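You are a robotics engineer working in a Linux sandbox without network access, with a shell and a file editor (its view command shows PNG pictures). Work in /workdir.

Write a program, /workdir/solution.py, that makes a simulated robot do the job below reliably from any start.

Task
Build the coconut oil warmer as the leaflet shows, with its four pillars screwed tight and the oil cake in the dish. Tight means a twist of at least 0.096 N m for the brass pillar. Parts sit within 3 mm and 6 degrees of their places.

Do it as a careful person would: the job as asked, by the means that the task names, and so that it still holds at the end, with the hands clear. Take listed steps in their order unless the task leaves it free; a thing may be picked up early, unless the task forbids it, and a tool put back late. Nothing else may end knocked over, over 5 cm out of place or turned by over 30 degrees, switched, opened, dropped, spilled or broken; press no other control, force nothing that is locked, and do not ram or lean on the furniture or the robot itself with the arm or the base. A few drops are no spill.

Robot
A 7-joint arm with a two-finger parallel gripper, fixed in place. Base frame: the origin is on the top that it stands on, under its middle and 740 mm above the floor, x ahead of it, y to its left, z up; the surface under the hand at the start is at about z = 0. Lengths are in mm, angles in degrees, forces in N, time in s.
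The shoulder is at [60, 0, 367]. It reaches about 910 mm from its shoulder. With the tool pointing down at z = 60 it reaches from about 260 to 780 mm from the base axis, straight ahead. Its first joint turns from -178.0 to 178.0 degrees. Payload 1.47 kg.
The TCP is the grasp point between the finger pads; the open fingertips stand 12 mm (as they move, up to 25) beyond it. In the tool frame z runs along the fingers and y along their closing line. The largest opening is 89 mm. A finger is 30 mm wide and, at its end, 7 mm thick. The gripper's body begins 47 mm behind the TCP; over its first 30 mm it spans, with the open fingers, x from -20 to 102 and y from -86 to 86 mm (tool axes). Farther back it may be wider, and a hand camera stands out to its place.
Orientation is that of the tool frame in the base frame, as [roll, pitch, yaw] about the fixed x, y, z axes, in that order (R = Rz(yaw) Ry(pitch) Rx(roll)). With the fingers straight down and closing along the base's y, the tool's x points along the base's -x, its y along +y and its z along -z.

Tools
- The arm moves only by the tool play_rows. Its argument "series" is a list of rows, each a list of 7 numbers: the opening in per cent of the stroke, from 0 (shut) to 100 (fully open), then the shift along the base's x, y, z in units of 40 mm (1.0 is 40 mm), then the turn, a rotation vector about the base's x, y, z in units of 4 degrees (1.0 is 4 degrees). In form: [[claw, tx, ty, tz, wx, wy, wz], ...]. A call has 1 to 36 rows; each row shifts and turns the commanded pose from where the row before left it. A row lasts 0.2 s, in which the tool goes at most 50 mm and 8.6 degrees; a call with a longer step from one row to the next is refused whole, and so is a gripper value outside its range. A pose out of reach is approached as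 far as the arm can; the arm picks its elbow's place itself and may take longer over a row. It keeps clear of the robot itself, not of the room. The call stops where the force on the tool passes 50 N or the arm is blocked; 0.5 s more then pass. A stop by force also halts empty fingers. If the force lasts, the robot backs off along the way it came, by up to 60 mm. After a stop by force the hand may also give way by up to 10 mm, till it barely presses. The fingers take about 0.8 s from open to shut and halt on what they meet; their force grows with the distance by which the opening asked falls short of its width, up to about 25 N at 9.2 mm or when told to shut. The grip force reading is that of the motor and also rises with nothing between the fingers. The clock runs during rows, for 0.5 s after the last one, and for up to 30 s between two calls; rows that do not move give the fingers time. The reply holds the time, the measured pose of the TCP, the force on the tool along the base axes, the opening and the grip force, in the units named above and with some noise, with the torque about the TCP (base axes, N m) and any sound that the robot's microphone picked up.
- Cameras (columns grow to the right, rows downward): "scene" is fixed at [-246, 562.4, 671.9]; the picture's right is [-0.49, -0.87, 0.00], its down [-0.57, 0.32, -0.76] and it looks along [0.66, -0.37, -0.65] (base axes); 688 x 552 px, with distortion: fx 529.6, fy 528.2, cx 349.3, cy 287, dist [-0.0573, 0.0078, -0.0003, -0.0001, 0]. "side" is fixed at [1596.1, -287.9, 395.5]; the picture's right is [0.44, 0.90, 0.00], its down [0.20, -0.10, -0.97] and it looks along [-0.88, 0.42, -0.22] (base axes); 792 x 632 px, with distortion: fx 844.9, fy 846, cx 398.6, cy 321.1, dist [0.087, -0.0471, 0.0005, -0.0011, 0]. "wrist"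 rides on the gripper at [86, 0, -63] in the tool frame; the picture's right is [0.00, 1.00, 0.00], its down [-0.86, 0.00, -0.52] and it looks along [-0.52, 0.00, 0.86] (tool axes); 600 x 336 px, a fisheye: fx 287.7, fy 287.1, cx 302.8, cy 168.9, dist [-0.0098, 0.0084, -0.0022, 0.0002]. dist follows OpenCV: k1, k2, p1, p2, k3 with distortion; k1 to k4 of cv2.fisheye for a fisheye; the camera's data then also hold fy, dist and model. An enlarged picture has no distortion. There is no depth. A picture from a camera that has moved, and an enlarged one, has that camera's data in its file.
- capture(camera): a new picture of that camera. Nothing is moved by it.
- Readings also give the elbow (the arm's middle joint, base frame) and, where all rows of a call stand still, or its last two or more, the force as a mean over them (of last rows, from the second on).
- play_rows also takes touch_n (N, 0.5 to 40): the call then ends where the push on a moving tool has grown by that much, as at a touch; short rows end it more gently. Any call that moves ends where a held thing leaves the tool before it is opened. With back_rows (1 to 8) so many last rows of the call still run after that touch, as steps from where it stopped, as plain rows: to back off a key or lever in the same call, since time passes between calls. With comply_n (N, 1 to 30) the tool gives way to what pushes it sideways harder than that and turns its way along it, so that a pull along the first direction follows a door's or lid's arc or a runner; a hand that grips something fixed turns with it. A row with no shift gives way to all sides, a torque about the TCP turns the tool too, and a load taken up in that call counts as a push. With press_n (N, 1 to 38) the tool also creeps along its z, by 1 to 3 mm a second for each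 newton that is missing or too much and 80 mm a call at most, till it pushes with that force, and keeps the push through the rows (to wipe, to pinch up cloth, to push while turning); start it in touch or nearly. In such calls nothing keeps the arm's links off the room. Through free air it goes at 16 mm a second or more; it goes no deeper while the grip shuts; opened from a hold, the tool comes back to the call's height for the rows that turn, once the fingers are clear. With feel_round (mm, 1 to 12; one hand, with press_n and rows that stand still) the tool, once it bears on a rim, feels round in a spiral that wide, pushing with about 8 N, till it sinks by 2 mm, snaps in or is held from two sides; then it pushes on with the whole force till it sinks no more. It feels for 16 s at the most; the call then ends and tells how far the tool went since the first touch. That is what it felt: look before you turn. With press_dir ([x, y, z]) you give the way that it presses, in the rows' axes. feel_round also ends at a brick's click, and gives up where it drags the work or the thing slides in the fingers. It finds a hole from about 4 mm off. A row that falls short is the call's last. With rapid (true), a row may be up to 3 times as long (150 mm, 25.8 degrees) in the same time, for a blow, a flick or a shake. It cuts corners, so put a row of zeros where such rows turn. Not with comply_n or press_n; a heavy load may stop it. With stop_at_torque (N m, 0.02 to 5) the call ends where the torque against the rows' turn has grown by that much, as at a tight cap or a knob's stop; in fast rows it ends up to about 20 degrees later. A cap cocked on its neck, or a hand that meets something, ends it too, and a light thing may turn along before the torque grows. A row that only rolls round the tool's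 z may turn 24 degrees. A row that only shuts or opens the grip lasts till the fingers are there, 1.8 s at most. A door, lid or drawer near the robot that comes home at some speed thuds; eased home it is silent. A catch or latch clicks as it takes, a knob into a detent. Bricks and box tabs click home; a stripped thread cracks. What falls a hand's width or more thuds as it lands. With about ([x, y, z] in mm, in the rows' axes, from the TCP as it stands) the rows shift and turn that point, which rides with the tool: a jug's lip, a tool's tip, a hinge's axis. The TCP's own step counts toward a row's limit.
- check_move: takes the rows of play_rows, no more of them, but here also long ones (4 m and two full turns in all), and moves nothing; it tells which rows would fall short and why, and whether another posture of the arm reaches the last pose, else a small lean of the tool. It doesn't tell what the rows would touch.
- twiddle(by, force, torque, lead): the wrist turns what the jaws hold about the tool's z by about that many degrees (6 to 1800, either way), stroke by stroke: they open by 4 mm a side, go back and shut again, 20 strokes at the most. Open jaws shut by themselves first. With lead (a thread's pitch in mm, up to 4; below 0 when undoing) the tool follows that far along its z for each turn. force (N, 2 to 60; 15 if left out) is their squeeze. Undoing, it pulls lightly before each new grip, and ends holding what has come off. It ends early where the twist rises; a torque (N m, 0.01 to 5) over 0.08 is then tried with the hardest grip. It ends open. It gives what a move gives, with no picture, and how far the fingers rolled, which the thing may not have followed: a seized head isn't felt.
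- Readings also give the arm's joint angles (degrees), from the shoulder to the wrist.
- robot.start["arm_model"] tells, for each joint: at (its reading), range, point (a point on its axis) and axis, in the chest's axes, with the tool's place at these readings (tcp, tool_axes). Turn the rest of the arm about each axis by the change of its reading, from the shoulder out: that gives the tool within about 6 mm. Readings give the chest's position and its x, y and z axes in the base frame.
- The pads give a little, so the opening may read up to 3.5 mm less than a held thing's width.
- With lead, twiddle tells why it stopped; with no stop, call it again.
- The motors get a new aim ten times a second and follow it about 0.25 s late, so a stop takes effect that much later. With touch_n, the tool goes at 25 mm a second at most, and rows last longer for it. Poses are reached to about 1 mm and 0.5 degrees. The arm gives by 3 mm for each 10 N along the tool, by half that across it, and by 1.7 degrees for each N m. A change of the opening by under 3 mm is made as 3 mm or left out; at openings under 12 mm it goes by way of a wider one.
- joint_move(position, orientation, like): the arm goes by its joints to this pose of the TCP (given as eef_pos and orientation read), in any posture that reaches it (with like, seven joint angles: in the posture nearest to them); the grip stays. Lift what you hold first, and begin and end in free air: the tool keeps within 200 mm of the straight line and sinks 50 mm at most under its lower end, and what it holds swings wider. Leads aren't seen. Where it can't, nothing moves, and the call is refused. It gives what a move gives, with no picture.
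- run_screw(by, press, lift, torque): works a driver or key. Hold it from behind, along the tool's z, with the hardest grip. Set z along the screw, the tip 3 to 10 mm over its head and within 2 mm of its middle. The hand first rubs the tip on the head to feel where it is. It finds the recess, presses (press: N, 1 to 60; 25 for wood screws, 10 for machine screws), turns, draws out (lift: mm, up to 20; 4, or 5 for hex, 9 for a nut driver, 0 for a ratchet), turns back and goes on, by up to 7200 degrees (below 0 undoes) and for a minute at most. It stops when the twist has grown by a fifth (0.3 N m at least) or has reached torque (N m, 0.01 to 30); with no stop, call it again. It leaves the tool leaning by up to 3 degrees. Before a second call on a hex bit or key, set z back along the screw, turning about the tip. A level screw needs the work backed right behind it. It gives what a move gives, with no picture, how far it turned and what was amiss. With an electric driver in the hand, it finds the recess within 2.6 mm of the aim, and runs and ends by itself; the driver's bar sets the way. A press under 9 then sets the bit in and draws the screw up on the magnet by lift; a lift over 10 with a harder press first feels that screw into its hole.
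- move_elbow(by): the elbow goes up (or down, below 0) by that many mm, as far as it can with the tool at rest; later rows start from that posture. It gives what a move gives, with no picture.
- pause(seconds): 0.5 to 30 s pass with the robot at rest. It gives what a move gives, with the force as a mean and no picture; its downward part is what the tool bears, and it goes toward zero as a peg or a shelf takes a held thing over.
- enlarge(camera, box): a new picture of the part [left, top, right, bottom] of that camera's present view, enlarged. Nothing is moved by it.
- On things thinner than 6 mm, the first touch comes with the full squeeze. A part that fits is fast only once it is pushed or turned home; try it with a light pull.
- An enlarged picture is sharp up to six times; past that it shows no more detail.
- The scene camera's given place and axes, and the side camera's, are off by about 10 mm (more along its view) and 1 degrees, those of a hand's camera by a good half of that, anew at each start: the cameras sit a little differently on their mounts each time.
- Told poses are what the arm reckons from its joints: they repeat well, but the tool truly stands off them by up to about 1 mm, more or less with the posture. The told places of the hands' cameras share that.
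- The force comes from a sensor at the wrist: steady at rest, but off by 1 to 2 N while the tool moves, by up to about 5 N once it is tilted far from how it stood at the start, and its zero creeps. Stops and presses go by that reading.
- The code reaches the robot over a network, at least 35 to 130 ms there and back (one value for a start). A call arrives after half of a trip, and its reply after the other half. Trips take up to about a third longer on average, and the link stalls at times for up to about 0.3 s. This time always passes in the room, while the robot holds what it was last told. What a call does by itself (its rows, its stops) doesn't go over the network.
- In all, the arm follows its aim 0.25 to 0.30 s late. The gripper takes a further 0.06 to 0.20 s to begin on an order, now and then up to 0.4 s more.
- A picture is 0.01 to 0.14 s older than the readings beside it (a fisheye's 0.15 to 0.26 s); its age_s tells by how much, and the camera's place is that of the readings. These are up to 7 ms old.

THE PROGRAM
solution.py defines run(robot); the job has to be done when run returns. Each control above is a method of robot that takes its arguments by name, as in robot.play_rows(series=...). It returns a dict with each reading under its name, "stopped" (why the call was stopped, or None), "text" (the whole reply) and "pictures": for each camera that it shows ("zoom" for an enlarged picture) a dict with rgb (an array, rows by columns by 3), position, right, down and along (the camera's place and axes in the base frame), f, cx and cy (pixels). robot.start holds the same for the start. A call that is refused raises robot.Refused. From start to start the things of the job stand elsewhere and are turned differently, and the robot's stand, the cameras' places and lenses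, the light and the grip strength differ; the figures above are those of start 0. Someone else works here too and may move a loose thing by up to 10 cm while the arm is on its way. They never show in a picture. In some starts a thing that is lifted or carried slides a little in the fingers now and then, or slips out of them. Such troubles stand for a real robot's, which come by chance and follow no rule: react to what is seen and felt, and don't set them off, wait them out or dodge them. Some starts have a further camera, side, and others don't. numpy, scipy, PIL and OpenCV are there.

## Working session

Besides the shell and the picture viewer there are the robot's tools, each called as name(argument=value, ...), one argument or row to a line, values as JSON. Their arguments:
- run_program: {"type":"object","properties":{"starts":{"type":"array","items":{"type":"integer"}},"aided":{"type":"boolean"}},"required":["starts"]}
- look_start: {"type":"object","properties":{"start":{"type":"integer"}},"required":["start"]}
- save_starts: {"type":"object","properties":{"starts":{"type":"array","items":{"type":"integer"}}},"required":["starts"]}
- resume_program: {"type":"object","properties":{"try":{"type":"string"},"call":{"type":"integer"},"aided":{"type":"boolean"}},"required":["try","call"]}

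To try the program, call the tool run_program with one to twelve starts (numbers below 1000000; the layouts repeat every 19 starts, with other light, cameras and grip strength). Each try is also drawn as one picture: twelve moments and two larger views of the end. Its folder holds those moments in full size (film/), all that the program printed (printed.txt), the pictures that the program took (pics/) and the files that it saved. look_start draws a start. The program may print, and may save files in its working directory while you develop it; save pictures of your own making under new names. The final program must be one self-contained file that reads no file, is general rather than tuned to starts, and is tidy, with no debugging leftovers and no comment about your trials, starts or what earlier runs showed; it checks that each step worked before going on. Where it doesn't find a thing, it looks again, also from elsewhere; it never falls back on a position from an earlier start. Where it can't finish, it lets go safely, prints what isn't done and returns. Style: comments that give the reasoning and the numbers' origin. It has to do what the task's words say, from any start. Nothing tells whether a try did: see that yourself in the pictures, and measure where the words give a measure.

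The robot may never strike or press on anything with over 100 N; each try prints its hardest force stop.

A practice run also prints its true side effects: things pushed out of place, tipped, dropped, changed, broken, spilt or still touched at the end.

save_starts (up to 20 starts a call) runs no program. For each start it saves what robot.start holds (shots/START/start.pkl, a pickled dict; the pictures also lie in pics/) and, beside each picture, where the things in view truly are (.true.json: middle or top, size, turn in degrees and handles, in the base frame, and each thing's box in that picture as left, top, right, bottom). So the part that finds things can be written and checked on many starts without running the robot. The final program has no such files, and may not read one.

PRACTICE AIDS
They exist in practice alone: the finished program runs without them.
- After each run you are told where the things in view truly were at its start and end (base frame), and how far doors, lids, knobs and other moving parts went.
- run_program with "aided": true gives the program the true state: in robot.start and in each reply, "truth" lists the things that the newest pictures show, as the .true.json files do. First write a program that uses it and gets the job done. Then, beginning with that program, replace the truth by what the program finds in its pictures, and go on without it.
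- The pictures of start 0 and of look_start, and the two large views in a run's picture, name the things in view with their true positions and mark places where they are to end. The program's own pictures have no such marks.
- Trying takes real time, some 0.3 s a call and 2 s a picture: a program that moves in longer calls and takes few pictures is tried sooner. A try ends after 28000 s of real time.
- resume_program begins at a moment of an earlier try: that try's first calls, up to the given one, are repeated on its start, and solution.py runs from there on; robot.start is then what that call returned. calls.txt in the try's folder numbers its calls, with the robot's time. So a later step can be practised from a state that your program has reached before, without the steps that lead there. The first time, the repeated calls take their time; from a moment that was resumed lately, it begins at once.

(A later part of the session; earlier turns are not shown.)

```bash
cd /workdir/dev; cat p1.py p2.py
```

```text
"""Builds the coconut oil warmer, guided by the wrist camera and the wrist's force sensor.

Every part is described by a few upright solids. The same solids give the edges that are
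fitted to enlarged pictures, tell what hides what, and keep the hand clear of things.
The parts fit with about 1 mm of play, so the camera's mount is first measured on the
slate, and each part is looked at before it is gripped, in the fingers and once let go.

Lengths are in mm and angles in degrees. A pose is a 4 x 4 matrix in the base frame.
"""
import itertools
import time

import cv2
import numpy as np
from scipy.optimize import least_squares
from scipy.spatial.transform import Rotation


class Trouble(Exception):
    """A step went wrong in a way that a new attempt may mend."""


# ------------------------------------------------------------------------------ poses

inverse = np.linalg.inv


def shift(x=0.0, y=0.0, z=0.0):
    pose = np.eye(4)
    pose[:3, 3] = x, y, z
    return pose


def turn(x=0.0, y=0.0, z=0.0):
    """The pose that turns by this rotation vector."""
    pose = np.eye(4)
    pose[:3, :3] = cv2.Rodrigues(np.radians([float(x), float(y), float(z)]))[0]
    return pose


def nudge(change):
    """Three shifts and a rotation vector as a pose."""
    return shift(*change[:3]) @ turn(*change[3:])


def turn_between(start, end):
    return Rotation.from_matrix(end[:3, :3] @ start[:3, :3].T).as_rotvec(degrees=True)


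def carry(pose, points):
    return points @ pose[:3, :3].T + pose[:3, 3]


def heading(vector):
    return np.degrees(np.arctan2(vector[1], vector[0]))


def toward(angle):
    return np.array([np.cos(np.radians(angle)), np.sin(np.radians(angle)), 0.0])


def wrap(angle):
    return (angle + 180) % 360 - 180


def lean(pose):
    """How far a part's axis is from upright."""
    return np.degrees(np.arccos(np.clip(pose[2, 2], -1, 1)))


def ramp(value, low, high):
    return np.clip((value - low) / (high - low), 0, 1)


# ------------------------------------------------------------------------------ parts

class Solid:
    """An upright prism between two heights, with round holes (x, y, radius) through it.

    `size` is a radius or the two half lengths of an oblong. A solid that is not `sharp`
    only stands for a volume: no edges of it are looked for. A `rim` shows all round.
    """

    def __init__(self, size, low, high, at=(0, 0), bore=0, holes=(), sharp=True, rim=False):
        self.size, self.low, self.high, self.sharp, self.rim = size, low, high, sharp, rim
        self.at = np.array(at, float)
        self.holes = [(*at, bore)] if bore else holes
        self.radius = np.linalg.norm(size)

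    def footprint(self, points):
        """Signed distance from the ground plan, holes left aside."""
        x, y = points[..., 0] - self.at[0], points[..., 1] - self.at[1]
        if np.isscalar(self.size):
            return np.hypot(x, y) - self.size
        return self._meet(np.abs(x) - self.size[0], np.abs(y) - self.size[1])

    def distance(self, points):
        side = self.footprint(points)
        for x, y, radius in self.holes:
            side = np.maximum(side, radius - np.hypot(points[..., 0] - x, points[..., 1] - y))
        height = points[..., 2]
        return self._meet(side, np.maximum(self.low - height, height - self.high))

    @staticmethod
    def _meet(a, b):
        return np.hypot(np.maximum(a, 0), np.maximum(b, 0)) + np.minimum(np.maximum(a, b), 0)

    def _walls(self):
        """Points round the ground plan and its holes, each with its outward normal."""
        circles = [(x, y, radius, -1) for x, y, radius in self.holes]
        if np.isscalar(self.size):
            circles.append((*self.at, self.size, 1))
        else:
            for axis, side in itertools.product((0, 1), (1, -1)):
                normal, run = side * np.eye(2)[axis], np.eye(2)[1 - axis] * self.size
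                steps = np.linspace(-0.94, 0.94, int(run.sum() / 2.5))[:, None]
                yield self.at + normal * self.size + steps * run, np.tile(normal, (len(steps), 1))
        for x, y, radius, side in circles:
            angles = np.linspace(0, 2 * np.pi, int(8 + 2.2 * radius), endpoint=False)
            spokes = np.column_stack([np.cos(angles), np.sin(angles)])
            yield [x, y] + radius * spokes, side * spokes

    def contour(self, eye):
        """Points and tangents of the edges where the surface turns away from the eye.

        Edges between two faces in sight are left out, since chamfers blur them.
        """
        points, normals = (np.vstack(part) for part in zip(*self._walls()))
        facing = ((eye[:2] - points) * normals).sum(1) > 0
        tangents = np.column_stack([-normals[:, 1], normals[:, 0], np.zeros(len(points))])
        for height, cap_seen in ((self.high, eye[2] > self.high), (self.low, eye[2] < self.low)):
            keep = (facing != cap_seen) | (self.rim and cap_seen)
            yield np.column_stack([points[keep], np.full(keep.sum(), height)]), tangents[keep]
        away = np.linalg.norm(eye[:2] - self.at)
        if np.isscalar(self.size) and away > 2 * self.size:
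            heights = np.arange(self.low + 2, self.high - 1, 4.0)[:, None]
            spread = np.degrees(np.arccos(self.size / away))
            for side in (spread, -spread):
                foot = [*self.at, 0] + self.size * toward(heading(eye[:2] - self.at) + side)
                yield foot + heights * [0, 0, 1], np.tile([0.0, 0, 1], (len(heights), 1))


# The parts' sizes, as measured in calibrated close-ups. A part's origin is the middle of
# its underside, except that the slate's is on the table and its x points at the sockets.
SLATE_TOP = 20.0
RING = (-28, 0)
CORNERS = [(46, 46), (46, -46), (-46, -46), (-46, 46)]
STUDS = [(RING[0] + x, y) for x, y in CORNERS]
SOCKETS = {"dipper": (80, -34), "brush": (80, 34)}      # as the leaflet's last picture shows
RACK_PLACES = [("pillar", -56, -28), ("pillar", 0, -28), ("pillar", 56, -28),
               ("pillar", -56, 28), ("brush", 0, 28), ("dipper", 56, 28)]
RACK_FLOOR = 5.0
REST_TOP = 12.0
SHAPES = {
    "slate": [Solid((105, 75), 3, 19), Solid(24.8, SLATE_TOP, 24, RING, bore=22.8)]
    + [Solid(3, SLATE_TOP, 28.8, at) for at in STUDS]
    + [Solid(10.5, SLATE_TOP, 46, at, bore=7.5) for at in SOCKETS.values()],
    "rack": [Solid((80, 50), 0, 22)],
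    "rest": [Solid((64, 64), 0, REST_TOP, sharp=False)],
    "pillar": [Solid(9, 0.4, 77.6), Solid(4, 78, 87.5), Solid(2.6, 87.5, 89, sharp=False)],
    "cup": [Solid(21.7, 1, 14, bore=20, rim=True), Solid(21, 0, 6, sharp=False)],
    "tealight": [Solid(18.3, 0.3, 17), Solid(17.7, 18, 18, rim=True)],
    "chimney": [Solid(29, 0, 56, bore=25.8, rim=True)],
    "plate": [Solid((59, 59), 0, 8, holes=[(0, 0, 23)] + [(x, y, 5) for x, y in CORNERS])],
    "dish": [Solid(29, 11, 41.3, bore=25), Solid(22, 0, 10, sharp=False),
             Solid(28, 10.5, 14, sharp=False)],
    "cake": [Solid(20, 0.5, 17)],
    "lid": [Solid(24, 0, 5, sharp=False), Solid(29, 5, 8), Solid(18, 8, 11, sharp=False),
            Solid(8, 14, 28.5)],
    "dipper": [Solid(6.5, 0, 84), Solid(10, 88, 111.5), Solid(6, 84, 115, sharp=False)],
    "brush": [Solid(6.5, 0, 86), Solid(5.8, 86, 100.5), Solid(7.5, 102, 128, sharp=False)],
    # The leaflet's frame lies in its leaning sheet: z up the sheet, y back into its easel.
    "leaflet": [Solid((210, 85), 0, 306, (0, 85), sharp=False)],
    # The robot's own stand: the platform, the drum under it, the pole and the first link.
    "stand": [Solid((135, 169), 60, 100, (0, 51), sharp=False), Solid(130, 0, 60, sharp=False),
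              Solid(34, 100, 1500, (-100, 180), sharp=False),
              Solid(68, 100, 430, (60, 0), sharp=False)],
}
LEAFLET_LEAN = 30.0


class Thing:
    """A shape and its pose. What stands on another thing, or is held, moves with it."""

    def __init__(self, kind, pose=None, on=None):
        self.kind, self.on, self.local = kind, on, pose
        self.solids = SHAPES.get(kind, [])
        self.radius = max([np.linalg.norm(s.at) + s.radius for s in self.solids], default=0)
        self.height = max([s.high for s in self.solids], default=0)

    @property
    def pose(self):
        """None while it isn't known where the thing is."""
        if self.on is None or self.local is None:
            return self.local
        return None if self.on.pose is None else self.on.pose @ self.local

    def put(self, pose, on=None):
        self.on = on
        self.local = pose if on is None else inverse(on.pose) @ pose

    def rides(self, other):
        return self is other or (self.on is not None and self.on.rides(other))

    def middle(self):
        return carry(self.pose, np.array([0, 0, self.height / 2]))


def clearance(things, points, limit=60.0):
    """Each point's distance from the nearest of the things, up to a limit."""
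    nearest = np.full(points.shape[:-1], limit)
    for thing in things:
        local = carry(inverse(thing.pose), points)
        near = np.hypot(local[..., 0], local[..., 1]) < thing.radius + limit
        near &= local[..., 2] < thing.height + limit
        if thing.solids and near.any():
            distances = np.min([solid.distance(local[near]) for solid in thing.solids], 0)
            nearest[near] = np.minimum(nearest[near], distances)
    return nearest


# ------------------------------------------------------------------------------ the hand

OPEN = 88.8
CAMERA = np.array([86.0, 0.0, -63.0])


def crank_angle(opening):
    """The fingers ride on 55 mm cranks, which stand straight at an opening of 17.9 mm."""
    return np.arcsin((opening / 2 - 8.94) / 55)


def fingertip(opening):
    """How far the fingertips stand beyond the TCP: 12 mm when open, 25 at the most."""
    return 55 * np.cos(crank_angle(opening)) - 30


def hand_balls(opening):
    """The hand as rows of x, y, z and radius in the tool frame, after its pictures."""
    def block(radius, *spans):
        axes = [np.linspace(a, b, int(np.ceil(abs(b - a) / max(5, radius))) + 1) for a, b in spans]
        return [(*centre, radius) for centre in itertools.product(*axes)]

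    def rod(radius, start, end):
        count = int(np.linalg.norm(np.subtract(end, start)) / radius) + 2
        return [(*centre, radius) for centre in np.linspace(start, end, count)]

    face, tip = opening / 2, fingertip(opening)
    bend = crank_angle(opening) + np.radians(29.5)
    knuckle = (0, 35 + 50 * np.sin(bend), -90.7 + 50 * np.cos(bend))
    half = (block(2, (-13, 13), (face + 2, face + 5), (tip - 8, tip - 2))
            + block(6.5, (-9, 9), (face + 6.5, face + 6.5), (tip - 40, tip - 15))
            + block(10, (-6, 6), (face + 11, face + 11), (tip - 46, tip - 46))
            + rod(10, (0, face + 11, tip - 46), knuckle) + rod(10, knuckle, (0, 35, -90.7))
            + block(10, (-11, 11), (8, 42), (-57, -57))
            + block(20, (-9, 9), (15, 31), (-90, -90)) + block(20, (-18, 18), (14, 28), (-130, -130))
            + block(15, (-41, -41), (5, 5), (-110, -100)))
    half = np.array(half)
    middle = rod(12, CAMERA - [8, 0, 10], (38, 0, -128)) + [(*CAMERA, 19)]
    return np.vstack([half, half * [1, -1, 1, 1], middle, rod(45, (0, 0, -170), (0, 0, -260))])


# ------------------------------------------------------------------------------ pictures

class View:
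    """A wrist picture. `mount` is the correction to the camera's told pose, in its own axes."""

    def __init__(self, picture, mount, balls):
        self.picture, self.mount, self.balls = picture, mount, balls
        self.told = told_pose(picture)
        self.rgb = cv2.GaussianBlur(picture["rgb"].astype(np.float32), (0, 0), 0.9)
        self.slopes = [cv2.Sobel(self.rgb, -1, *order, scale=1 / 8) for order in ((1, 0), (0, 1))]
        # An edge must stand well out of the grain, which most of a picture consists of.
        self.slope = np.sqrt((self.slopes[0] ** 2 + self.slopes[1] ** 2).sum(2))
        self.least_slope = max(2.0, 3 * float(np.median(self.slope)))
        self._edge_distances = self._colours = None

    @property
    def eye(self):
        return (self.told @ self.mount)[:3, 3]

    def project(self, points):
        return project(self.picture, self.told @ self.mount, points)

    def inside(self, pixels):
        return ((pixels > 3) & (pixels < np.array(self.rgb.shape[1::-1]) - 4)).all(-1)

    def scale(self, point):
        """Pixels per mm at a point."""
        return self.picture["f"] / max(carry(inverse(self.told), point)[2], 30)

    def outline(self, things, others):
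        """Points and tangents of the things' edges that neither they, others nor the hand hide."""
        pieces = [(carry(thing.pose, points), tangents @ thing.pose[:3, :3].T)
                  for thing in things for solid in thing.solids if solid.sharp
                  for points, tangents in solid.contour(carry(inverse(thing.pose), self.eye))]
        points, tangents = (np.vstack(part) for part in zip(*pieces))
        rays = self.eye - points
        rays /= np.linalg.norm(rays, axis=1, keepdims=True)
        steps = np.r_[np.arange(0.5, 20), np.arange(20, 130, 2.5)][:, None, None]
        hidden = (clearance(things + others, points + steps * rays, 1.0) < -0.1).any(0)
        offsets = self.balls[:, None, :3] - points
        along = (offsets * rays).sum(2)
        near = (offsets ** 2).sum(2) - along ** 2 < (self.balls[:, 3:] + 1) ** 2
        before_lens = along < np.linalg.norm(self.eye - points, axis=1) - 35
        hidden |= (near & (along > 0) & before_lens).any(0)
        keep = ~hidden & self.inside(self.project(points))
        return points[keep], tangents[keep]

    def normals(self, points, tangents):
        run = self.project(points + 0.1 * tangents) - self.project(points)
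        return run[:, ::-1] * [1, -1] / (np.linalg.norm(run, axis=1, keepdims=True) + 1e-9)

    def edge_distances(self):
        """For eight directions, each pixel's distance from an edge with that normal."""
        if self._edge_distances is None:
            channel = (self.slopes[0] ** 2 + self.slopes[1] ** 2).argmax(2)[..., None]
            dx, dy = (np.take_along_axis(slope, channel, 2)[..., 0] for slope in self.slopes)
            edges = cv2.Canny((16 * dx).astype(np.int16), (16 * dy).astype(np.int16),
                              10 * self.least_slope, 16 * self.least_slope, L2gradient=True) > 0
            angle = np.arctan2(dy, dx)
            masks = [edges & (np.abs(np.sin(angle - k * np.pi / 8)) < 0.36) for k in range(8)]
            self._edge_distances = np.array([
                cv2.distanceTransform((~mask).astype(np.uint8), cv2.DIST_L2, 3) for mask in masks])
        return self._edge_distances

    def snap(self, points, tangents, window):
        """Finds for each point the edge across its tangent, up to `window` pixels off.

        Returns the indices of the points that have one, the edges' pixels and the normals.
        """
        pixels, normals = self.project(points), self.normals(points, tangents)
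        steps = np.arange(-window - 0.5, window + 0.6, 0.5)
        grid = (pixels[:, None] + steps[:, None] * normals[:, None]).astype(np.float32)
        dx, dy = (cv2.remap(slope, grid, None, cv2.INTER_CUBIC) for slope in self.slopes)
        nx, ny = normals[:, 0, None, None], normals[:, 1, None, None]
        across = np.linalg.norm(dx * nx + dy * ny, axis=2)
        aslant = np.linalg.norm(dx * ny - dy * nx, axis=2)[:, 1:-1]
        before, here, after = across[:, :-2], across[:, 1:-1], across[:, 2:]
        peak = (here > before) & (here >= after) & (here > self.least_slope) & (here > 2 * aslant)
        merit = peak * np.sqrt(here) * np.exp(-(steps[1:-1] / window) ** 2)
        found = np.flatnonzero(peak.any(1))
        best = found, merit[found].argmax(1)
        vertex = 0.25 * (before[best] - after[best]) / (before[best] - 2 * here[best] + after[best])
        offsets = steps[1:-1][best[1]] + vertex
        return found, pixels[found] + offsets[:, None] * normals[found], normals[found]

    def colours(self):
        """Sorts the pixels into soft classes.

        Light and colour cast differ, so colours are logarithms of ratios, taken against the
        cream table nearby. Against it teal has 0.3 to 0.6 less red, brass, wood and amber
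        0.1 to 0.9 more red or less blue, and white and grey things about 0.1 more blue.
        """
        if self._colours is None:
            log = np.log(self.rgb + 8)
            tone = np.dstack([log[..., 0] - log[..., 1], log[..., 1] - log[..., 2], log.mean(2)])
            busy = cv2.GaussianBlur(ramp(self.slope, 6, 14), (0, 0), 4)
            cream = (np.abs(tone - [0.03, 0.2, 5.3]) < [0.1, 0.16, 0.7]).all(2) & (busy < 0.03)
            level = np.median(tone[cream], 0) if cream.any() else tone.mean((0, 1))
            for spread in (40, 20):
                bare = (np.abs(tone - level) < [0.05, 0.06, 0.5]).all(2) & (busy < 0.03)
                total = cv2.GaussianBlur(tone * bare[..., None], (0, 0), spread)
                share = cv2.GaussianBlur(bare.astype(np.float32), (0, 0), spread)[..., None]
                level = (total + 0.05 * level) / (share + 0.05)
            red, yellow, light = np.moveaxis(tone - level, 2, 0)
            teal = ramp(-red, 0.14, 0.26)
            warm = np.maximum(ramp(red, 0.05, 0.1), ramp(yellow, 0.14, 0.26))
            grey = np.maximum(ramp(-light, 0.25, 0.4) * ramp(-yellow, -0.03, 0.03),
                              ramp(-light, 0.8, 1.0)) * (1 - teal) * (1 - warm)
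            white = ramp(-yellow, 0.025, 0.06) * ramp(light, -0.25, -0.1) * (1 - teal)
            self._colours = {"teal": teal, "warm": warm, "grey": grey, "white": white,
                             "table": (1 - teal) * (1 - warm) * (1 - grey) * (1 - white),
                             "print": ramp(busy, 0.1, 0.35)}
        return self._colours

    def plan(self, colour, height):
        """A colour class laid out on MAP at a height, from -1 to 1, and 0 out of sight."""
        pixels = self.project(MAP + [0, 0, height]).astype(np.float32)
        share = self.colours()[colour].astype(np.float32)
        return cv2.remap(2 * share - 1, pixels, None, cv2.INTER_LINEAR)


def told_pose(picture):
    pose = shift(*picture["position"])
    axes = np.column_stack([picture[name] for name in ("right", "down", "along")])
    pose[:3, :3] = Rotation.from_matrix(axes).as_matrix()
    return pose


def project(lens, camera, points):
    local = carry(inverse(camera), points)
    flat = local[..., :2] / np.maximum(local[..., 2:], 1e-3)
    if lens.get("model") == "fisheye":
        radius = np.linalg.norm(flat, axis=-1, keepdims=True) + 1e-9
        angle = np.arctan(radius)
        flat *= angle * np.polyval([*lens["dist"][::-1], 1], angle ** 2) / radius
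    return flat * [lens["f"], lens.get("fy", lens["f"])] + [lens["cx"], lens["cy"]]


# ------------------------------------------------------------------------------ finding things

# A plan of all that the arm can reach, in cells about two pixels of a wide picture across.
CELL = 5.0
MAP = np.dstack([*np.meshgrid(np.arange(-500, 1000, CELL), np.arange(-950, 950, CELL)),
                 np.zeros((380, 300))])

# How each loose thing looks from above: its colour, the heights between which it is as
# wide as its ground plan, that ground plan, and the turn after which it repeats.
LOOKS = {"slate": ("grey", (3, 19), (105, 75), 180), "plate": ("grey", (12, 20), (59, 59), 90),
         "rack": ("warm", (0, 22), (80, 50), 180), "cup": ("warm", (0, 14), 21.5, 0),
         "chimney": ("warm", (3, 53), 30, 0), "dish": ("teal", (12, 42), 29, 0),
         "lid": ("teal", (5, 8), 29, 0), "tealight": ("white", (16, 18), 18, 0),
         "cake": ("white", (15, 17), 20, 0)}


def mean_over(plan, solid, yaw, inner, outer):
    """For each cell, the plan's mean over a band round a solid's ground plan put there."""
    reach = int((np.linalg.norm(solid.at) + solid.radius + max(outer, 0)) / CELL) + 1
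    x, y = CELL * np.mgrid[-reach:reach + 1, -reach:reach + 1][::-1]
    distance = solid.footprint(carry(turn(z=-yaw), np.dstack([x, y, 0 * x])))
    band = ((distance > inner) & (distance < outer)).astype(np.float32)
    return cv2.filter2D(plan, -1, band / band.sum(), borderType=cv2.BORDER_CONSTANT)


def candidates(view, kind, count=3):
    """Poses at which a wide picture shows a patch of the kind's colour and size on the table."""
    colour, heights, size, period = LOOKS[kind]
    # Seen aslant a thing hides the table on one side at its foot, on the other at its top.
    own = np.min([view.plan(colour, height) for height in heights], 0)
    table = np.max([view.plan("table", height) for height in heights], 0)
    solid, yaws = Solid(size, 0, 1), np.arange(0, max(period, 1), 6)
    scores = np.array([(1 + mean_over(own, solid, yaw, -9, -1))
                       * np.maximum(mean_over(table - own, solid, yaw, 5, 20), 0) / 4
                       for yaw in yaws])
    score, best_yaw = scores.max(0), yaws[scores.argmax(0)]
    for _ in range(count):
        cell = np.unravel_index(score.argmax(), score.shape)
        if score[cell] < 0.33:
            return
        yield shift(*MAP[cell]) @ turn(z=best_yaw[cell])
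        score[np.linalg.norm(MAP - MAP[cell], axis=2) < solid.radius + 15] = -1


def find_leaflet(views):
    """The pose of a leaning printed sheet with bare table before it and no print round it."""
    def summed(colour, height):
        return sum(view.plan(colour, height) for view in views)

    slope = np.tan(np.radians(LEAFLET_LEAN))
    terms = [(summed("table", 0), Solid((200, 12), 0, 1, (0, -18)), 1.0),
             (summed("table", 8), Solid((200, 6), 0, 1, (0, 10)), -1.0),
             (summed("print", 300), Solid((200, 10), 0, 1, (0, 300 * slope)), -0.5)]
    for height in (40, 130, 220):
        printed = summed("print", height) - summed("table", height)
        terms.append((printed, Solid((205, 15), 0, 1, (0, height * slope)), 0.6))
        terms += [(printed, Solid((15, 15), 0, 1, (x, height * slope)), -0.15) for x in (-230, 230)]

    def best(yaws):
        scores = np.array([sum(weight * mean_over(plan, solid, yaw, -99, 0)
                               for plan, solid, weight in terms) for yaw in yaws])
        index = np.unravel_index(scores.argmax(), scores.shape)
        return scores[index], yaws[index[0]], MAP[index[1:]]

    score, yaw, foot = best(best(np.arange(0, 360, 9))[1] + np.arange(-7.5, 8, 1.5))
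    return shift(*foot) @ turn(z=yaw) @ turn(x=-LEAFLET_LEAN)


def match(view, thing, riders, others, reach, pivot=None):
    """Moves a thing, with what rides on it, till its edges lie on those in a picture.

    `reach` is how far it may be off: three shifts and three turns, in the axes of `pivot`
    (its own pose if none is given). Returns the share of its edge points that are borne out.
    """
    reach, group = np.array(reach, float), [thing] + riders
    pivot = thing.pose if pivot is None else pivot
    start, scale = thing.pose, view.scale(thing.middle())

    def motion(change):
        return pivot @ nudge(change) @ inverse(pivot)

    # First a grid of poses is tried, as fine as some thousands of them allow.
    points, tangents = view.outline(group, others)
    if len(points) < 15:
        return 0.0
    thinned = slice(None, None, len(points) // 120 + 1)
    points, tangents = points[thinned], tangents[thinned]
    lever = np.radians(np.linalg.norm(points - pivot[:3, 3], axis=1).mean())
    travel, pitch = reach * [1, 1, 1, lever, lever, lever], 1.0
    while np.prod(2 * np.round(travel / pitch) + 1) > 12000:
        pitch *= 1.1
    counts = np.round(travel / pitch).astype(int)
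    axes = [np.arange(-n, n + 1) * far / max(n, 1) for n, far in zip(counts, reach)]
    shifts = np.array(list(itertools.product(*axes[:3])))
    normals = view.normals(points, tangents)
    bins = np.round(np.arctan2(normals[:, 1], normals[:, 0]) / (np.pi / 8)).astype(int) % 8
    cap, distances, trials = 1.5 * pitch * scale, view.edge_distances(), []
    for angles in itertools.product(*axes[3:]):
        moved = carry(motion([0, 0, 0, *angles]), points) + (shifts @ pivot[:3, :3].T)[:, None]
        pixels = view.project(moved)
        seen = view.inside(pixels)
        column, row = np.moveaxis(np.round(pixels * seen[..., None]).astype(int), 2, 0)
        costs = np.where(seen, np.minimum(distances[bins, row, column], cap), cap).mean(1)
        trials.append((costs.min(), [*shifts[costs.argmin()], *angles]))
    change, free = np.array(min(trials)[1]), reach > 0

    # Then the best of them is refined by least squares, in ever narrower windows.
    tolerance = max(1.3, 0.45 * scale)
    for window in (max(cap, 3 * tolerance), 2 * tolerance, 1.3 * tolerance):
        thing.put(motion(change) @ start, thing.on)
        points, tangents = view.outline(group, others)
        if len(points) < 15:
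            return 0.0
        found, pixels, normals = view.snap(points, tangents, window)
        anchors = carry(inverse(motion(change)), points[found])

        def errors(values):
            change[free] = values
            misses = ((view.project(carry(motion(change), anchors)) - pixels) * normals).sum(1)
            return np.r_[misses, 0.3 * values / reach[free]]

        result = least_squares(errors, change[free], loss="cauchy", f_scale=window / 4)
        misses = errors(result.x)[:len(found)]
    thing.put(motion(change) @ start, thing.on)
    return float((np.abs(misses) < tolerance).sum() / len(points))


def measure_mount(sightings, slate):
    """The camera's mount, from pictures of the slate, each with the pose that fits it there.

    The slate lies flat and still, so one mount and one pose must explain them all.
    Returns the mount and the worst picture's median miss in mm, and sets the slate's pose.
    """
    edges = []
    for view, pose in sightings:
        slate.put(pose)
        points, tangents = view.outline([slate], [])
        found, pixels, normals = view.snap(points, tangents, 2.5)
        edges.append((view, carry(inverse(pose), points[found]), pixels, normals))
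    start = shift(*pose[:2, 3]) @ turn(z=heading(pose[:, 0]))

    def misses(values):
        slate.put(start @ nudge([values[6], values[7], 0, 0, 0, values[8]]))
        for view, points, pixels, normals in edges:
            seen = project(view.picture, view.told @ nudge(values[:6]), carry(slate.pose, points))
            yield ((seen - pixels) * normals).sum(1) / view.scale(start[:3, 3])

    values = np.zeros(9)
    for loss in ("linear", "cauchy"):
        values = least_squares(lambda v: np.concatenate(list(misses(v))), values,
                               loss=loss, f_scale=0.3).x
    return nudge(values[:6]), max(np.median(np.abs(miss)) for miss in misses(values))
```

```bash
cd /workdir/dev; cat p3.py
```

```text
# ------------------------------------------------------------------------------ the arm

SHOULDER = np.array([60.0, 0.0, 367.0])
UPPER_ARM, FOREARM = 297.7, 351.2       # from the arm model: shoulder to elbow to wrist


def tool_turn(yaw, tilt=0.0):
    """Fingers down and camera toward `yaw`; a tilt leans the fingers that way too."""
    return turn(z=yaw) @ turn(y=-tilt) @ turn(x=180)


def polar(pose):
    """A tool pose as radius, azimuth and height, yaw from that azimuth, and two tilts."""
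    azimuth = heading(pose[:3, 3] - SHOULDER)
    roll, pitch, yaw = Rotation.from_matrix((pose @ turn(x=180))[:3, :3]).as_euler("xyz", True)
    radius = np.linalg.norm(pose[:2, 3] - SHOULDER[:2])
    return np.array([radius, azimuth, pose[2, 3], wrap(yaw - azimuth), -pitch, roll])


def from_polar(radius, azimuth, height, yaw=0.0, tilt=0.0, roll=0.0):
    place = SHOULDER * [1, 1, 0] + radius * toward(azimuth) + [0, 0, height]
    return shift(*place) @ tool_turn(azimuth + yaw, tilt) @ turn(x=roll)


def forearm(pose):
    """Elbow and wrist for a tool pose with the elbow up, or None if that is out of reach.

    The wrist lies 247 mm behind the TCP and 76 mm in toward the shoulder. It can be 135
    to 649 mm from the shoulder, and the last joint turns 175 degrees either way.
    """
    _, azimuth, _, yaw, _, _ = polar(pose)
    along, outward = pose[:3, 2], toward(azimuth)
    aside = outward - (outward @ along) * along
    wrist = pose[:3, 3] - 247 * along - 76 * aside / np.linalg.norm(aside)
    span = np.linalg.norm(wrist - SHOULDER)
    off_base = 140 - 115 * ramp(wrist[2], 450, 570)
    if not 155 < span < 643 or (wrist - SHOULDER) @ outward < off_base or abs(yaw) > 162:
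        return None
    line = (wrist - SHOULDER) / span
    up = np.array([0, 0, 1]) - line[2] * line
    run = (UPPER_ARM ** 2 - FOREARM ** 2 + span ** 2) / (2 * span)
    return SHOULDER + run * line + np.sqrt(UPPER_ARM ** 2 - run ** 2) * up / np.linalg.norm(up), wrist


def blend(start, end, share):
    pose = turn(*share * turn_between(start, end)) @ start
    pose[:3, 3] = start[:3, 3] + share * (end[:3, 3] - start[:3, 3])
    return pose


def routes(start, end):
    """Ways from one tool pose to another: up, across and down, the lowest first.

    Across, the tool follows the chord but keeps off the base. If that won't do, it swings
    through the middle of its reach, where it can turn and tilt freely.
    """
    a, b = polar(start), polar(end)
    share = np.linspace(0, 1, 25)
    bulge = 4 * share * (1 - share)
    for rise, pull in itertools.product(range(0, 400, 30), (0, 0.6, 1)):
        steps = a + (b - a) * share[:, None]
        steps[:, 3:] = a[3:] + (b - a)[3:] * (share * share * (3 - 2 * share))[:, None]
        chord = steps[:, 0] * (1 - bulge * (1 - np.cos(np.radians(b[1] - a[1]) / 2)))
        steps[:, 0] = np.maximum(chord, np.minimum(steps[:, 0], 280))
        steps[:, 0] += pull * np.sqrt(bulge) * (430 - steps[:, 0])
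        steps[:, 2] = max(a[2], b[2]) + rise
        across = [from_polar(*step) for step in steps]
        yield ([blend(start, across[0], s) for s in np.arange(0, 1, 0.125)] + across
               + [blend(across[-1], end, s) for s in np.arange(0.125, 1.01, 0.125)])


class Arm:
    """Moves the arm through poses and takes its pictures."""

    def __init__(self, robot):
        self.robot, self.hand = robot, Thing("hand")
        self._read(robot.start)
        self.aim, self.claw, self.mount = self.pose, 100.0, np.eye(4)
        self.lens = robot.start["pictures"]["wrist"]
        self.camera = inverse(self.pose) @ told_pose(self.lens)

    @property
    def pose(self):
        return self.hand.pose

    @property
    def opening(self):
        return self.reading["width"]

    def _read(self, reading):
        self.reading, pose = reading, shift(*reading["eef_pos"])
        pose[:3, :3] = Rotation.from_euler("xyz", reading["orientation"], degrees=True).as_matrix()
        self.hand.put(pose)
        return reading

    def act(self, control, **arguments):
        """Runs a control that leaves the tool where it sees fit."""
        reply = self._read(getattr(self.robot, control)(**arguments))
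        self.aim = self.pose
        return reply

    def _rows(self, poses):
        return [[self.claw, *((b[:3, 3] - a[:3, 3]) / 40).tolist(), *(turn_between(a, b) / 4).tolist()]
                for a, b in zip(poses, poses[1:])]

    def reaches(self, poses):
        series = self._rows([self.aim] + poses)
        return "every row is in reach" in self.robot.check_move(series=series)["text"]

    def follow(self, path, step=40.0, **guard):
        """Goes along a path, `step` mm a row and gently at its ends. Returns why it stopped, if so."""
        path = [self.aim] + path
        lengths = np.cumsum([0] + [1e-6 + max(np.linalg.norm(b[:3, 3] - a[:3, 3]) / step,
                                              np.linalg.norm(turn_between(a, b)) / 8)
                                   for a, b in zip(path, path[1:])])
        paces = np.ones(int(lengths[-1]) + 1)
        if step > 10:
            paces = np.r_[0.3, 0.7, paces[1:], 0.6, 0.3, 0.1] if lengths[-1] > 0.2 else paces
        marks = np.interp(np.cumsum(paces) / paces.sum() * lengths[-1], lengths, range(len(path)))
        legs = np.minimum(marks.astype(int), len(path) - 2)
        rows = self._rows([self.aim] + [blend(path[i], path[i + 1], mark - i)
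                                        for i, mark in zip(legs, marks)])
        for first in range(0, len(rows), 36):
            stopped = self.act("play_rows", series=rows[first:first + 36], **guard)["stopped"]
            if stopped:
                return stopped
        # The joints stick by some tenths of a mm, so only half of what is left is a lasting error.
        miss = np.linalg.norm(self.pose[:3, 3] - path[-1][:3, 3])
        if miss < 2:
            self.aim = blend(path[-1], self.pose, 0.5)
        return "fell short" if miss > 5 else None

    def go(self, path, step=40.0, **guard):
        stopped = self.follow(path, step, **guard)
        if stopped:
            raise Trouble(f"a move was stopped: {stopped}")

    def settle(self, pose, points):
        """Goes to a pose nearby till these points of the tool frame are within 0.35 mm, seen from above."""
        for _ in range(4):
            self.go([pose])
            if np.abs(carry(self.pose, points) - carry(pose, points))[:, :2].max() < 0.35:
                break

    def grip(self, opening):
        """Opens the fingers so wide, or shuts them with all their force if told 0."""
        claw = float(np.clip(100 * opening / OPEN, 0, 100))
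        if claw != self.claw:
            self.claw = claw
            self._read(self.robot.play_rows(series=[[claw, 0, 0, 0, 0, 0, 0]]))

    def rest(self):
        """Waits till a picture, which is up to 0.26 s old, shows the arm standing still."""
        self._read(self.robot.pause(seconds=0.5))

    def _view(self, picture):
        self.hand.put(told_pose(picture) @ inverse(self.camera))
        balls = hand_balls(self.opening)
        balls[:, :3] = carry(self.pose, balls[:, :3])
        return View(picture, self.mount, balls)

    def wide_view(self):
        return self._view(self.robot.capture(camera="wrist")["pictures"]["wrist"])

    def close_up(self, thing, margin):
        """An enlarged picture of a thing's place and so many mm round it."""
        ring = [(thing.radius + margin) * toward(angle) + [0, 0, z]
                for angle in range(0, 360, 30) for z in (0, thing.height)]
        camera = self.pose @ self.camera @ self.mount
        pixels = project(self.lens, camera, carry(thing.pose, np.array(ring)))
        # Beyond 45 degrees from its axis an enlarged picture would be stretched out of use.
        low, high = np.clip([pixels.min(0), pixels.max(0)], [70, 0], [530, 336])
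        if (high - low).min() < 15:
            raise Trouble(f"the {thing.kind} is out of the camera's view")
        reply = self.robot.enlarge(camera="wrist", box=[*low.tolist(), *high.tolist()])
        return self._view(reply["pictures"]["zoom"])
```

```bash
cd /workdir/dev; cat p4.py
```

```text
# ------------------------------------------------------------------------------ the job

# How each part is gripped: its width there, and the fingertips' height over its underside.
# Low parts are held high, so that the fingers stay over the rims that they go into. The
# plate is wider than the hand opens, so one finger goes into its middle hole.
GRIPS = {"pillar": (18, 56), "cup": (43.4, 5.5), "tealight": (36.6, 7), "chimney": (58, 34),
         "plate": (41.6, -3), "dish": (58, 22), "cake": (40, 7), "lid": (16, 16.5),
         "dipper": (20, 88), "brush": (16, 96)}
PLATE_GRIP_OFFSET = 38.2
HOVER = 70.0            # from so far back along the fingers a part is in mid-picture
SURE = 0.65             # right fits bear out 0.75 or more of their edges, wrong ones under 0.6
TIGHT = 0.16            # N m: well over the 0.096 asked, to allow for the sensor's error
ATTEMPTS = 6


class Seat:
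    """Where a part belongs on its host, how deep it sinks into its fit there, and how far
    above that it may be let go where the fingers can't follow."""

    def __init__(self, host, place, depth, fall=0):
        self.host, self.local, self.depth, self.fall = host, shift(*place), depth, fall

    @property
    def pose(self):
        return self.local if self.host is None else self.host.pose @ self.local


def grasp_pose(part, yaw, tilt):
    """The tool pose that grips a part; the tilt is about the closing line, so the pads lie flat."""
    width, tips = GRIPS[part.kind]
    plate = part.kind == "plate"
    # A tilted finger has a low corner. Gripping near it keeps it off the table.
    corner = np.clip((7 if plate else 30) * np.sin(np.radians(tilt)), -10, 10)
    return (part.pose @ shift(z=tips) @ tool_turn(yaw, tilt)
            @ shift(corner, PLATE_GRIP_OFFSET * plate, -fingertip(width)))


def awkwardness(pose):
    """A cost for tilting, above all sideways, and for turning the last joint far."""
    _, _, _, yaw, tilt, roll = polar(pose)
    return abs(tilt) * (1 + abs(np.sin(np.radians(yaw)))) + 2 * abs(roll) + abs(yaw) / 40


class Job:
    def __init__(self, robot):
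        self.robot, self.arm = robot, Arm(robot)
        self.named = {kind: Thing(kind) for kind in [*LOOKS, "leaflet", "rest"]}
        self.named["stand"] = Thing("stand", np.eye(4))
        racked = [Thing(kind, shift(x, y, RACK_FLOOR), self.named["rack"]) for kind, x, y in RACK_PLACES]
        self.pillars = racked[:4]
        self.named.update((thing.kind, thing) for thing in racked[4:])
        self.things = [*self.named.values(), *self.pillars]
        self.slate = self.named["slate"]
        self.on_table = []
        # The scene camera is aimed at the middle of the work, well clear of the walls.
        scene = robot.start["pictures"]["scene"]
        place, along = np.array(scene["position"]), np.array(scene["along"])
        self.middle = heading(place - along * place[2] / along[2] - SHOULDER)

    # ---- what is where

    def known(self, but=None):
        return [thing for thing in self.things
                if thing.pose is not None and not (but and thing.rides(but))]

    def riders(self, thing):
        return [other for other in self.things if other is not thing and other.rides(thing)]

    @property
    def held(self):
        return next((thing for thing in self.things if thing.on is self.arm.hand), None)

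    def fit(self, view, thing, reach, pivot=None):
        return match(view, thing, self.riders(thing), self.known(but=thing), reach, pivot)

    def sight(self, thing, margin=12.0):
        """Corrects a standing thing's place from a close-up. False, and no change, if it isn't there."""
        before = thing.local
        view = self.arm.close_up(thing, margin + 4)
        spin = 5 * (not np.isscalar(thing.solids[0].size))
        if self.fit(view, thing, [margin, margin, 0, 0, 0, spin]) > SURE:
            return True
        thing.local = before
        return False

    def lookouts(self, near=None):
        """Poses with the camera looking straight down from 0.5 m: over a place, then all round."""
        places = [(260, self.middle), (560, self.middle)]
        if near is not None:
            radius, azimuth = polar(shift(*near))[:2]
            places.insert(0, (np.clip(radius - 100, 230, 600), azimuth))
        places += [(radius, self.middle + aside) for aside in (25, -25, 50, -50) for radius in (230, 520)]
        return [from_polar(radius, azimuth, 420, tilt=31) for radius, azimuth in places]

    def identify(self, pose, kind):
        """Takes a close-up of a patch and gives its place to the missing thing that fits it best."""
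        colour, heights, _, period = LOOKS[kind]
        pose = shift(z=REST_TOP * (kind == "plate")) @ pose
        view, trials = self.arm.close_up(Thing(kind, pose), 20), []
        rivals = [kind] if period else [k for k, look in LOOKS.items() if look[::3] == (colour, 0)]
        for rival, spin in itertools.product(rivals, (0, 180) if period == 180 else (0,)):
            trial = Thing(rival, pose @ turn(z=spin))
            riders = [Thing(rider.kind, inverse(stand_in) @ place, trial)
                      for rider, stand_in, place in self.riding(self.named[rival])]
            others = self.known(but=self.named[rival])
            support = match(view, trial, riders, others, [16, 16, 0, 0, 0, 7 * bool(period)])
            if np.array_equal(self.arm.mount, np.eye(4)):
                support = match(view, trial, riders, others, [3, 3, 14, 2, 2, 1])
            trials.append((support, rival, trial.pose))
        support, winner, pose = max(trials, key=lambda trial: trial[0])
        if support > SURE and self.named[winner].pose is None:
            self.named[winner].put(pose)
            self.on_table.append(pose[:3, 3] * [1, 1, 0])

    def riding(self, thing):
        before, thing.local = thing.local, np.eye(4)
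        riders = [(rider, thing.pose, rider.pose) for rider in self.riders(thing)]
        thing.local = before
        return riders

    def spot(self, view, kinds):
        """Looks in a wide picture, and closer where it seems so, for things that are missing."""
        for kind in kinds:
            for pose in candidates(view, kind) if self.named[kind].pose is None else ():
                sightline = np.linspace(pose[:3, 3] + [0, 0, 10], view.eye, 60)
                if self.named[kind].pose is None and clearance(self.known(), sightline).min() > 0:
                    try:
                        self.identify(pose, kind)
                    except Trouble:
                        continue

    def search(self, kinds, near=None):
        for lookout in self.lookouts(near):
            if all(self.named[kind].pose is not None for kind in kinds):
                return
            try:
                self.travel(lookout, OPEN)
            except Trouble:
                continue
            self.spot(self.arm.wide_view(), kinds)
        missing = [kind for kind in kinds if self.named[kind].pose is None]
        if missing:
            raise Trouble(f"the {missing[0]} is nowhere to be seen")

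    def find_again(self, thing):
        near, thing.local = thing.pose[:3, 3], None
        self.search([thing.kind], near)

    # ---- keeping clear

    def room(self, poses, opening, but=None, load=None):
        """The least gap at each tool pose between the hand, with its load, and anything else."""
        balls = hand_balls(opening)
        if load is not None:
            rim = np.vstack([points for solid in load.solids
                             for points, _ in solid.contour(np.array([0, 0, -1e3]))])[::3]
            rim = np.vstack([rim * [1, 1, 0], rim])
            balls = np.vstack([balls, np.column_stack([carry(load.local, rim), np.zeros(len(rim))])])
        centres = np.array([carry(pose, balls[:, :3]) for pose in poses])
        things = [thing for thing in self.known(but=self.arm.hand) if thing is not but]
        gaps = np.minimum(clearance(things, centres, 80.0), self.wall_gap(centres)) - balls[:, 3]
        return gaps.min(1), (centres[..., 2] - balls[:, 3]).min(1)

    def wall_gap(self, points):
        """The leaflet stands with its back to the wall, which is 290 mm or more behind its foot."""
        leaflet = self.named["leaflet"].pose
        if leaflet is None:
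            return np.inf
        return 280 - (points - leaflet[:3, 3]) @ toward(heading(leaflet[:, 0]) + 90)

    def arm_fits(self, pose):
        links = forearm(pose)
        leaflet = [self.named["leaflet"]] * (self.named["leaflet"].pose is not None)
        return links is not None and clearance(leaflet, np.linspace(*links, 8), 80.0).min() > 65

    def travel(self, goal, opening):
        """Takes the lowest clear route to a pose, and comes to rest there."""
        arm, load = self.arm, self.held
        width = arm.opening if load else max(opening, arm.opening)
        wanted = min(22, np.min(self.room([arm.aim, goal], width, load=load)) - 1)
        for path in routes(arm.aim, goal):
            if (all(self.arm_fits(pose) for pose in path[2:-2])
                    and np.min(self.room(path, width, load=load)) >= wanted
                    and arm.reaches(path[2::2])):
                if load is None:
                    arm.claw = 100 * opening / OPEN
                arm.go(path, 32.0 if load else 45.0)
                return arm.rest()
        raise Trouble("no clear route")

    def best(self, options):
        """Of (cost, tool poses, choice), the cheapest that the arm itself says it can reach."""
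        for _, poses, choice in sorted(options, key=lambda option: option[0])[:12]:
            way = [from_polar(*step) for step in np.linspace(polar(self.arm.aim), polar(poses[0]), 6)]
            easy = [from_polar(450, *polar(pose)[1:]) for pose in way]
            if self.arm.reaches(easy + poses):
                return choice
        return None

    # ---- getting ready

    def unfold(self):
        """Rises over the leaflet, goes to the middle and takes a plain elbow-up posture there."""
        arm = self.arm
        start = polar(arm.pose)
        start[3] = -arm.reading["joint angles"][6] + wrap(start[3] + arm.reading["joint angles"][6])
        high = np.r_[start[:2], 400, start[3:]]
        arm.follow([from_polar(*high)])
        arm.follow([from_polar(*step) for step in np.linspace(high, [400, self.middle, 400, 0, 0, 0], 20)])
        goal = from_polar(400, self.middle, 400)
        arm.act("joint_move", position=goal[:3, 3].tolist(), like=[self.middle, -10, 0, 105, 0, 85, 0],
                orientation=Rotation.from_matrix(goal[:3, :3]).as_euler("xyz", True).tolist())

    def calibrate(self):
        """Measures the camera's mount, which is off by up to 12 mm and a degree, on the slate.

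        Turning the hand on the spot shows where the camera is about the tool's axis;
        two views from aside show how it is turned.
        """
        arm, slate = self.arm, self.slate
        for _ in range(3):
            self.search(["slate"])
            radius, azimuth = polar(slate.pose)[:2]
            aside, views = np.degrees(80 / radius), []
            for swing, height, yaw in ((aside, 300, 0), (-aside, 300, 0),
                                       (0, 170, 0), (0, 170, -115), (0, 170, 115)):
                self.travel(from_polar(radius, azimuth + swing, height, yaw), OPEN)
                views.append(arm.close_up(slate, 10))
            for _ in range(2):
                flat = shift(*slate.pose[:2, 3]) @ turn(z=heading(slate.pose[:, 0]))
                sightings, supports = [], []
                for view in views:
                    slate.put(flat)
                    self.fit(view, slate, [24, 24, 0, 0, 0, 4])
                    supports.append(self.fit(view, slate, [3, 3, 14, 2, 2, 1]))
                    sightings.append((view, slate.pose))
                mount, miss = measure_mount(sightings, slate)
                for view in views:
                    view.mount = mount
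            if miss < 0.5 and min(supports) > SURE:
                arm.mount = mount
                return
            slate.put(None)
        raise Trouble("the camera's mount can't be measured")

    def survey(self):
        views = []
        for lookout in self.lookouts()[:2]:
            self.travel(lookout, OPEN)
            views.append(self.arm.wide_view())
            self.spot(views[-1], LOOKS)
        self.named["leaflet"].put(find_leaflet(views))
        self.search(LOOKS)

    # ---- taking a part

    def choose_grasp(self, part):
        """Yaw, tilt and opening: as upright as the reach allows, with room round the hand."""
        width, options = GRIPS[part.kind][0], []
        yaws = range(0, 360, 90 if part.kind == "plate" else 10)
        tilts = (0, 5, 10, 15, 20, 25, 30, 35, 40, 45, 50, -5, -10, -15, -20, -25, -30)
        for yaw, tilt in itertools.product(yaws, tilts):
            grasp = grasp_pose(part, yaw, tilt)
            poses = [grasp @ shift(z=-back) for back in (HOVER, 45, 25, 10, 0)]
            lifted = shift(z=30) @ grasp
            cost = awkwardness(grasp)
            if options and cost > min(option[0] for option in options) + 30:
                continue
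            if all(self.arm_fits(pose) for pose in (poses[0], grasp, lifted)):
                for gap in (8, 4):
                    gaps, floor = self.room(poses + [lifted], width + 2 * gap, but=part)
                    if gaps.min() > 2.5 and floor.min() > 1.5:
                        cost += 2 * max(0, 12 - gaps.min()) + 8 - gap
                        options.append((cost, poses + [lifted], (yaw, tilt, width + 2 * gap)))
                        break
        choice = self.best(options)
        if choice is None:
            raise Trouble(f"the hand has no way to the {part.kind}")
        return choice

    def pick(self, part):
        arm = self.arm
        root = part if part.on is None else part.on
        for _ in range(4):
            self.search([root.kind])
            yaw, tilt, opening = self.choose_grasp(part)
            expected = part.pose
            self.travel(grasp_pose(part, yaw, tilt) @ shift(z=-HOVER), opening)
            if not self.sight(root):
                self.find_again(root)
            elif np.linalg.norm(part.pose[:3, 3] - expected[:3, 3]) < 5:
                break
        else:
            raise Trouble(f"the {part.kind} keeps moving")
        grasp = grasp_pose(part, yaw, tilt)
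        arm.go([grasp @ shift(z=-HOVER)])
        arm.go([grasp], 5.0, touch_n=6)
        arm.settle(grasp, np.zeros((1, 3)))
        arm.grip(0)
        if abs(arm.opening - GRIPS[part.kind][0]) > (7 if part.kind == "plate" else 3.6):
            raise Trouble(f"the fingers closed to {arm.opening} mm on the {part.kind}")
        if part.kind == "plate":
            self.named["rest"].put(shift(z=-REST_TOP) @ part.pose)
        # The fingers have centred the part between them.
        arm.rest()
        centre = PLATE_GRIP_OFFSET + (GRIPS["plate"][0] - arm.opening) / 2 if part.kind == "plate" else 0
        local = inverse(arm.pose) @ part.pose
        across = carry(local, np.array([0, 0, GRIPS[part.kind][1]]))[1]
        part.on, part.local = arm.hand, shift(y=-centre - across) @ local
        self.check_hold(part)
        arm.go([shift(z=30) @ arm.aim], 6.0)

    def check_hold(self, part):
        """Sees how a part lies in the fingers, where it may have slid or swung."""
        arm = self.arm
        view, before = arm.close_up(part, 10), part.local
        pivot = arm.pose @ shift(z=fingertip(arm.opening) - 8)
        for reach in ([4, 1, 4, 1.5, 4], [12, 1, 12, 1.5, 20]):
            if self.fit(view, part, [*reach, part.kind == "plate"], pivot) > SURE:
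                if np.linalg.norm(part.local[:3, 3] - before[:3, 3]) < 3 and np.linalg.norm(turn_between(before, part.local)) < 5:
                    part.local = shift(y=part.local[1, 3] - before[1, 3]) @ before
                return
            part.local = before

    # ---- seating a part

    def hand_at(self, part, seat, spin, fall):
        return shift(z=fall) @ seat.pose @ turn(z=spin) @ inverse(part.local)

    def choose_seating(self, part, seat):
        """The part's turn about its axis, and how far it is to fall, for which the hand has room."""
        options = []
        for spin in range(0, 360, 90 if part.kind == "plate" else 10):
            if part.kind != "plate":
                spin -= heading(inverse(part.local)[:, 0])
            for fall in np.arange(0, seat.fall + 1, 1.0):
                goal = self.hand_at(part, seat, spin, fall)
                poses = [shift(z=up) @ goal for up in (HOVER, 45, 25, 10, 0)] + [goal @ shift(z=-30)]
                if not all(self.arm_fits(pose) for pose in poses[::4]):
                    break
                gaps, floor = self.room(poses, self.arm.opening + 9)
                if min(gaps.min(), floor.min(), self.room([goal], self.arm.opening)[0][0]) > 0.7:
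                    cost = awkwardness(goal) + 3 * fall + 2 * max(0, 12 - gaps[:4].min())
                    options.append((cost, poses, (spin, fall)))
                    break
        return self.best(options)

    def lower(self, part, seat, spin, fall):
        """Lowers a part into its seat by touch. False if it came to rest higher."""
        arm = self.arm
        goal = self.hand_at(part, seat, spin, fall)
        feet = [(*corner, 0) for corner in CORNERS] if part.kind == "plate" else [(0, 0, 0)]
        above = max(seat.depth - fall, 0) + 3
        arm.go([shift(z=arm.pose[2, 3] - goal[2, 3]) @ goal])
        arm.go([shift(z=above + 8) @ goal], 15.0)
        if arm.follow([shift(z=above) @ goal], 3.0, touch_n=5):
            return False
        arm.settle(shift(z=above) @ goal, carry(part.local, np.array(feet, float)))
        arm.follow([shift(z=-2.0 * (fall == 0)) @ goal], 1.5, touch_n=4)
        if arm.pose[2, 3] - goal[2, 3] > 2.5:
            arm.act("play_rows", series=[[0, 0, 0, 0, 0, 0, 0]] * 5, press_n=8, feel_round=3, press_dir=[0, 0, -1])
        return arm.pose[2, 3] - goal[2, 3] < 2.5

    def let_go(self, part, host):
        arm = self.arm
        part.put(part.pose, host)
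        arm.grip(arm.opening + 9)

    def withdraw(self):
        self.arm.go([self.arm.pose @ shift(z=-25)], 6.0)
        self.arm.go([self.arm.aim @ shift(z=25 - HOVER)], 20.0)
        self.arm.rest()

    def place(self, part, seat):
        arm = self.arm
        for _ in range(3):
            choice = self.choose_seating(part, seat)
            if choice is None:
                return False
            self.travel(shift(z=HOVER) @ self.hand_at(part, seat, *choice), arm.opening)
            self.check_hold(part)
            if seat.host is not None:
                if not self.sight(self.slate):
                    self.find_again(self.slate)
                    continue
                if seat.host is not self.slate:
                    self.sight(seat.host, 1.5)
            if self.lower(part, seat, *choice):
                self.let_go(part, seat.host)
                off = np.clip(part.pose[:2, 3] - seat.pose[:2, 3], -1, 1) * (part.kind != "pillar")
                part.put(shift(*off) @ seat.pose @ turn(z=choice[0]), seat.host)
                return True
            arm.go([shift(z=25) @ arm.pose], 6.0)
        raise Trouble(f"the {part.kind} won't go into its place")

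    def free_spot(self):
        """A bare place on the table, between two where things have lain, and in easy reach."""
        spots = np.array([a + share * (b - a) for a, b in itertools.combinations(self.on_table, 2)
                          for share in np.linspace(0, 1, 9)])
        gaps = np.min([clearance(self.known(but=self.arm.hand), spots + [0, 0, z], 110.0)
                       for z in (10, 80)], 0)
        radii = np.linalg.norm((spots - SHOULDER)[:, :2], axis=1)
        return Seat(None, spots[np.argmax(gaps - 2 * np.maximum(np.abs(radii - 480) - 130, 0))], 0)

    def screw_down(self, pillar, stud):
        arm = self.arm
        options = []
        for yaw in range(0, 360, 30):
            grasp = grasp_pose(pillar, yaw, 0)
            if self.arm_fits(grasp):
                options.append((awkwardness(grasp), yaw))
        grasp = grasp_pose(pillar, min(options)[1], 0)
        self.withdraw()
        self.travel(grasp @ shift(z=-HOVER), 34)
        self.sight(self.slate)
        grasp = grasp_pose(pillar, min(options)[1], 0)
        arm.go([grasp @ shift(z=-HOVER)])
        arm.go([grasp], 5.0, touch_n=6)
        arm.settle(grasp, np.zeros((1, 3)))
        for _ in range(5):
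            reply = arm.act("twiddle", by=1800, force=15, torque=TIGHT, lead=1)
            arm.claw = 100 * arm.opening / OPEN
            if "rose to the torque" in reply["text"]:
                pillar.put(self.slate.pose @ shift(*stud, SLATE_TOP), self.slate)
                return
        raise Trouble("a pillar doesn't get tight")

    def mount_part(self, part, seat):
        for _ in range(ATTEMPTS):
            self.pick(part)
            if self.place(part, seat):
                break
            if not self.place(part, self.free_spot()):
                raise Trouble("no place to put it down")
            self.withdraw()
        if part.kind == "pillar":
            self.screw_down(part, seat.local[:2, 3])
        self.withdraw()
        if not self.sight(self.slate) or not self.sight(part, 2.5):
            print("not seen in place:", part.kind)

    def steps(self):
        """The leaflet's steps in their order, each as a part and its seat."""
        slate, named = self.slate, self.named
        steps = [(pillar, Seat(slate, (*stud, 24), 6)) for pillar, stud in zip(self.pillars, STUDS)]
        steps += [(named["cup"], Seat(slate, (*RING, SLATE_TOP), 4)),
                  (named["tealight"], Seat(named["cup"], (0, 0, 6), 8, fall=5)),
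                  (named["chimney"], Seat(slate, (*RING, SLATE_TOP), 14)),
                  (named["plate"], Seat(slate, (*RING, SLATE_TOP + 78), 11)),
                  (named["dish"], Seat(named["plate"], (0, 0, -2), 10)),
                  (named["cake"], Seat(named["dish"], (0, 0, 16), 26, fall=25)),
                  (named["lid"], Seat(named["dish"], (0, 0, 37), 5))]
        return steps + [(named[kind], Seat(slate, (*at, 22), 24)) for kind, at in SOCKETS.items()]

    def build(self):
        self.unfold()
        self.calibrate()
        self.survey()
        for part, seat in self.steps():
            self.mount_part(part, seat)


def run(robot):
    Job(robot).build()
```

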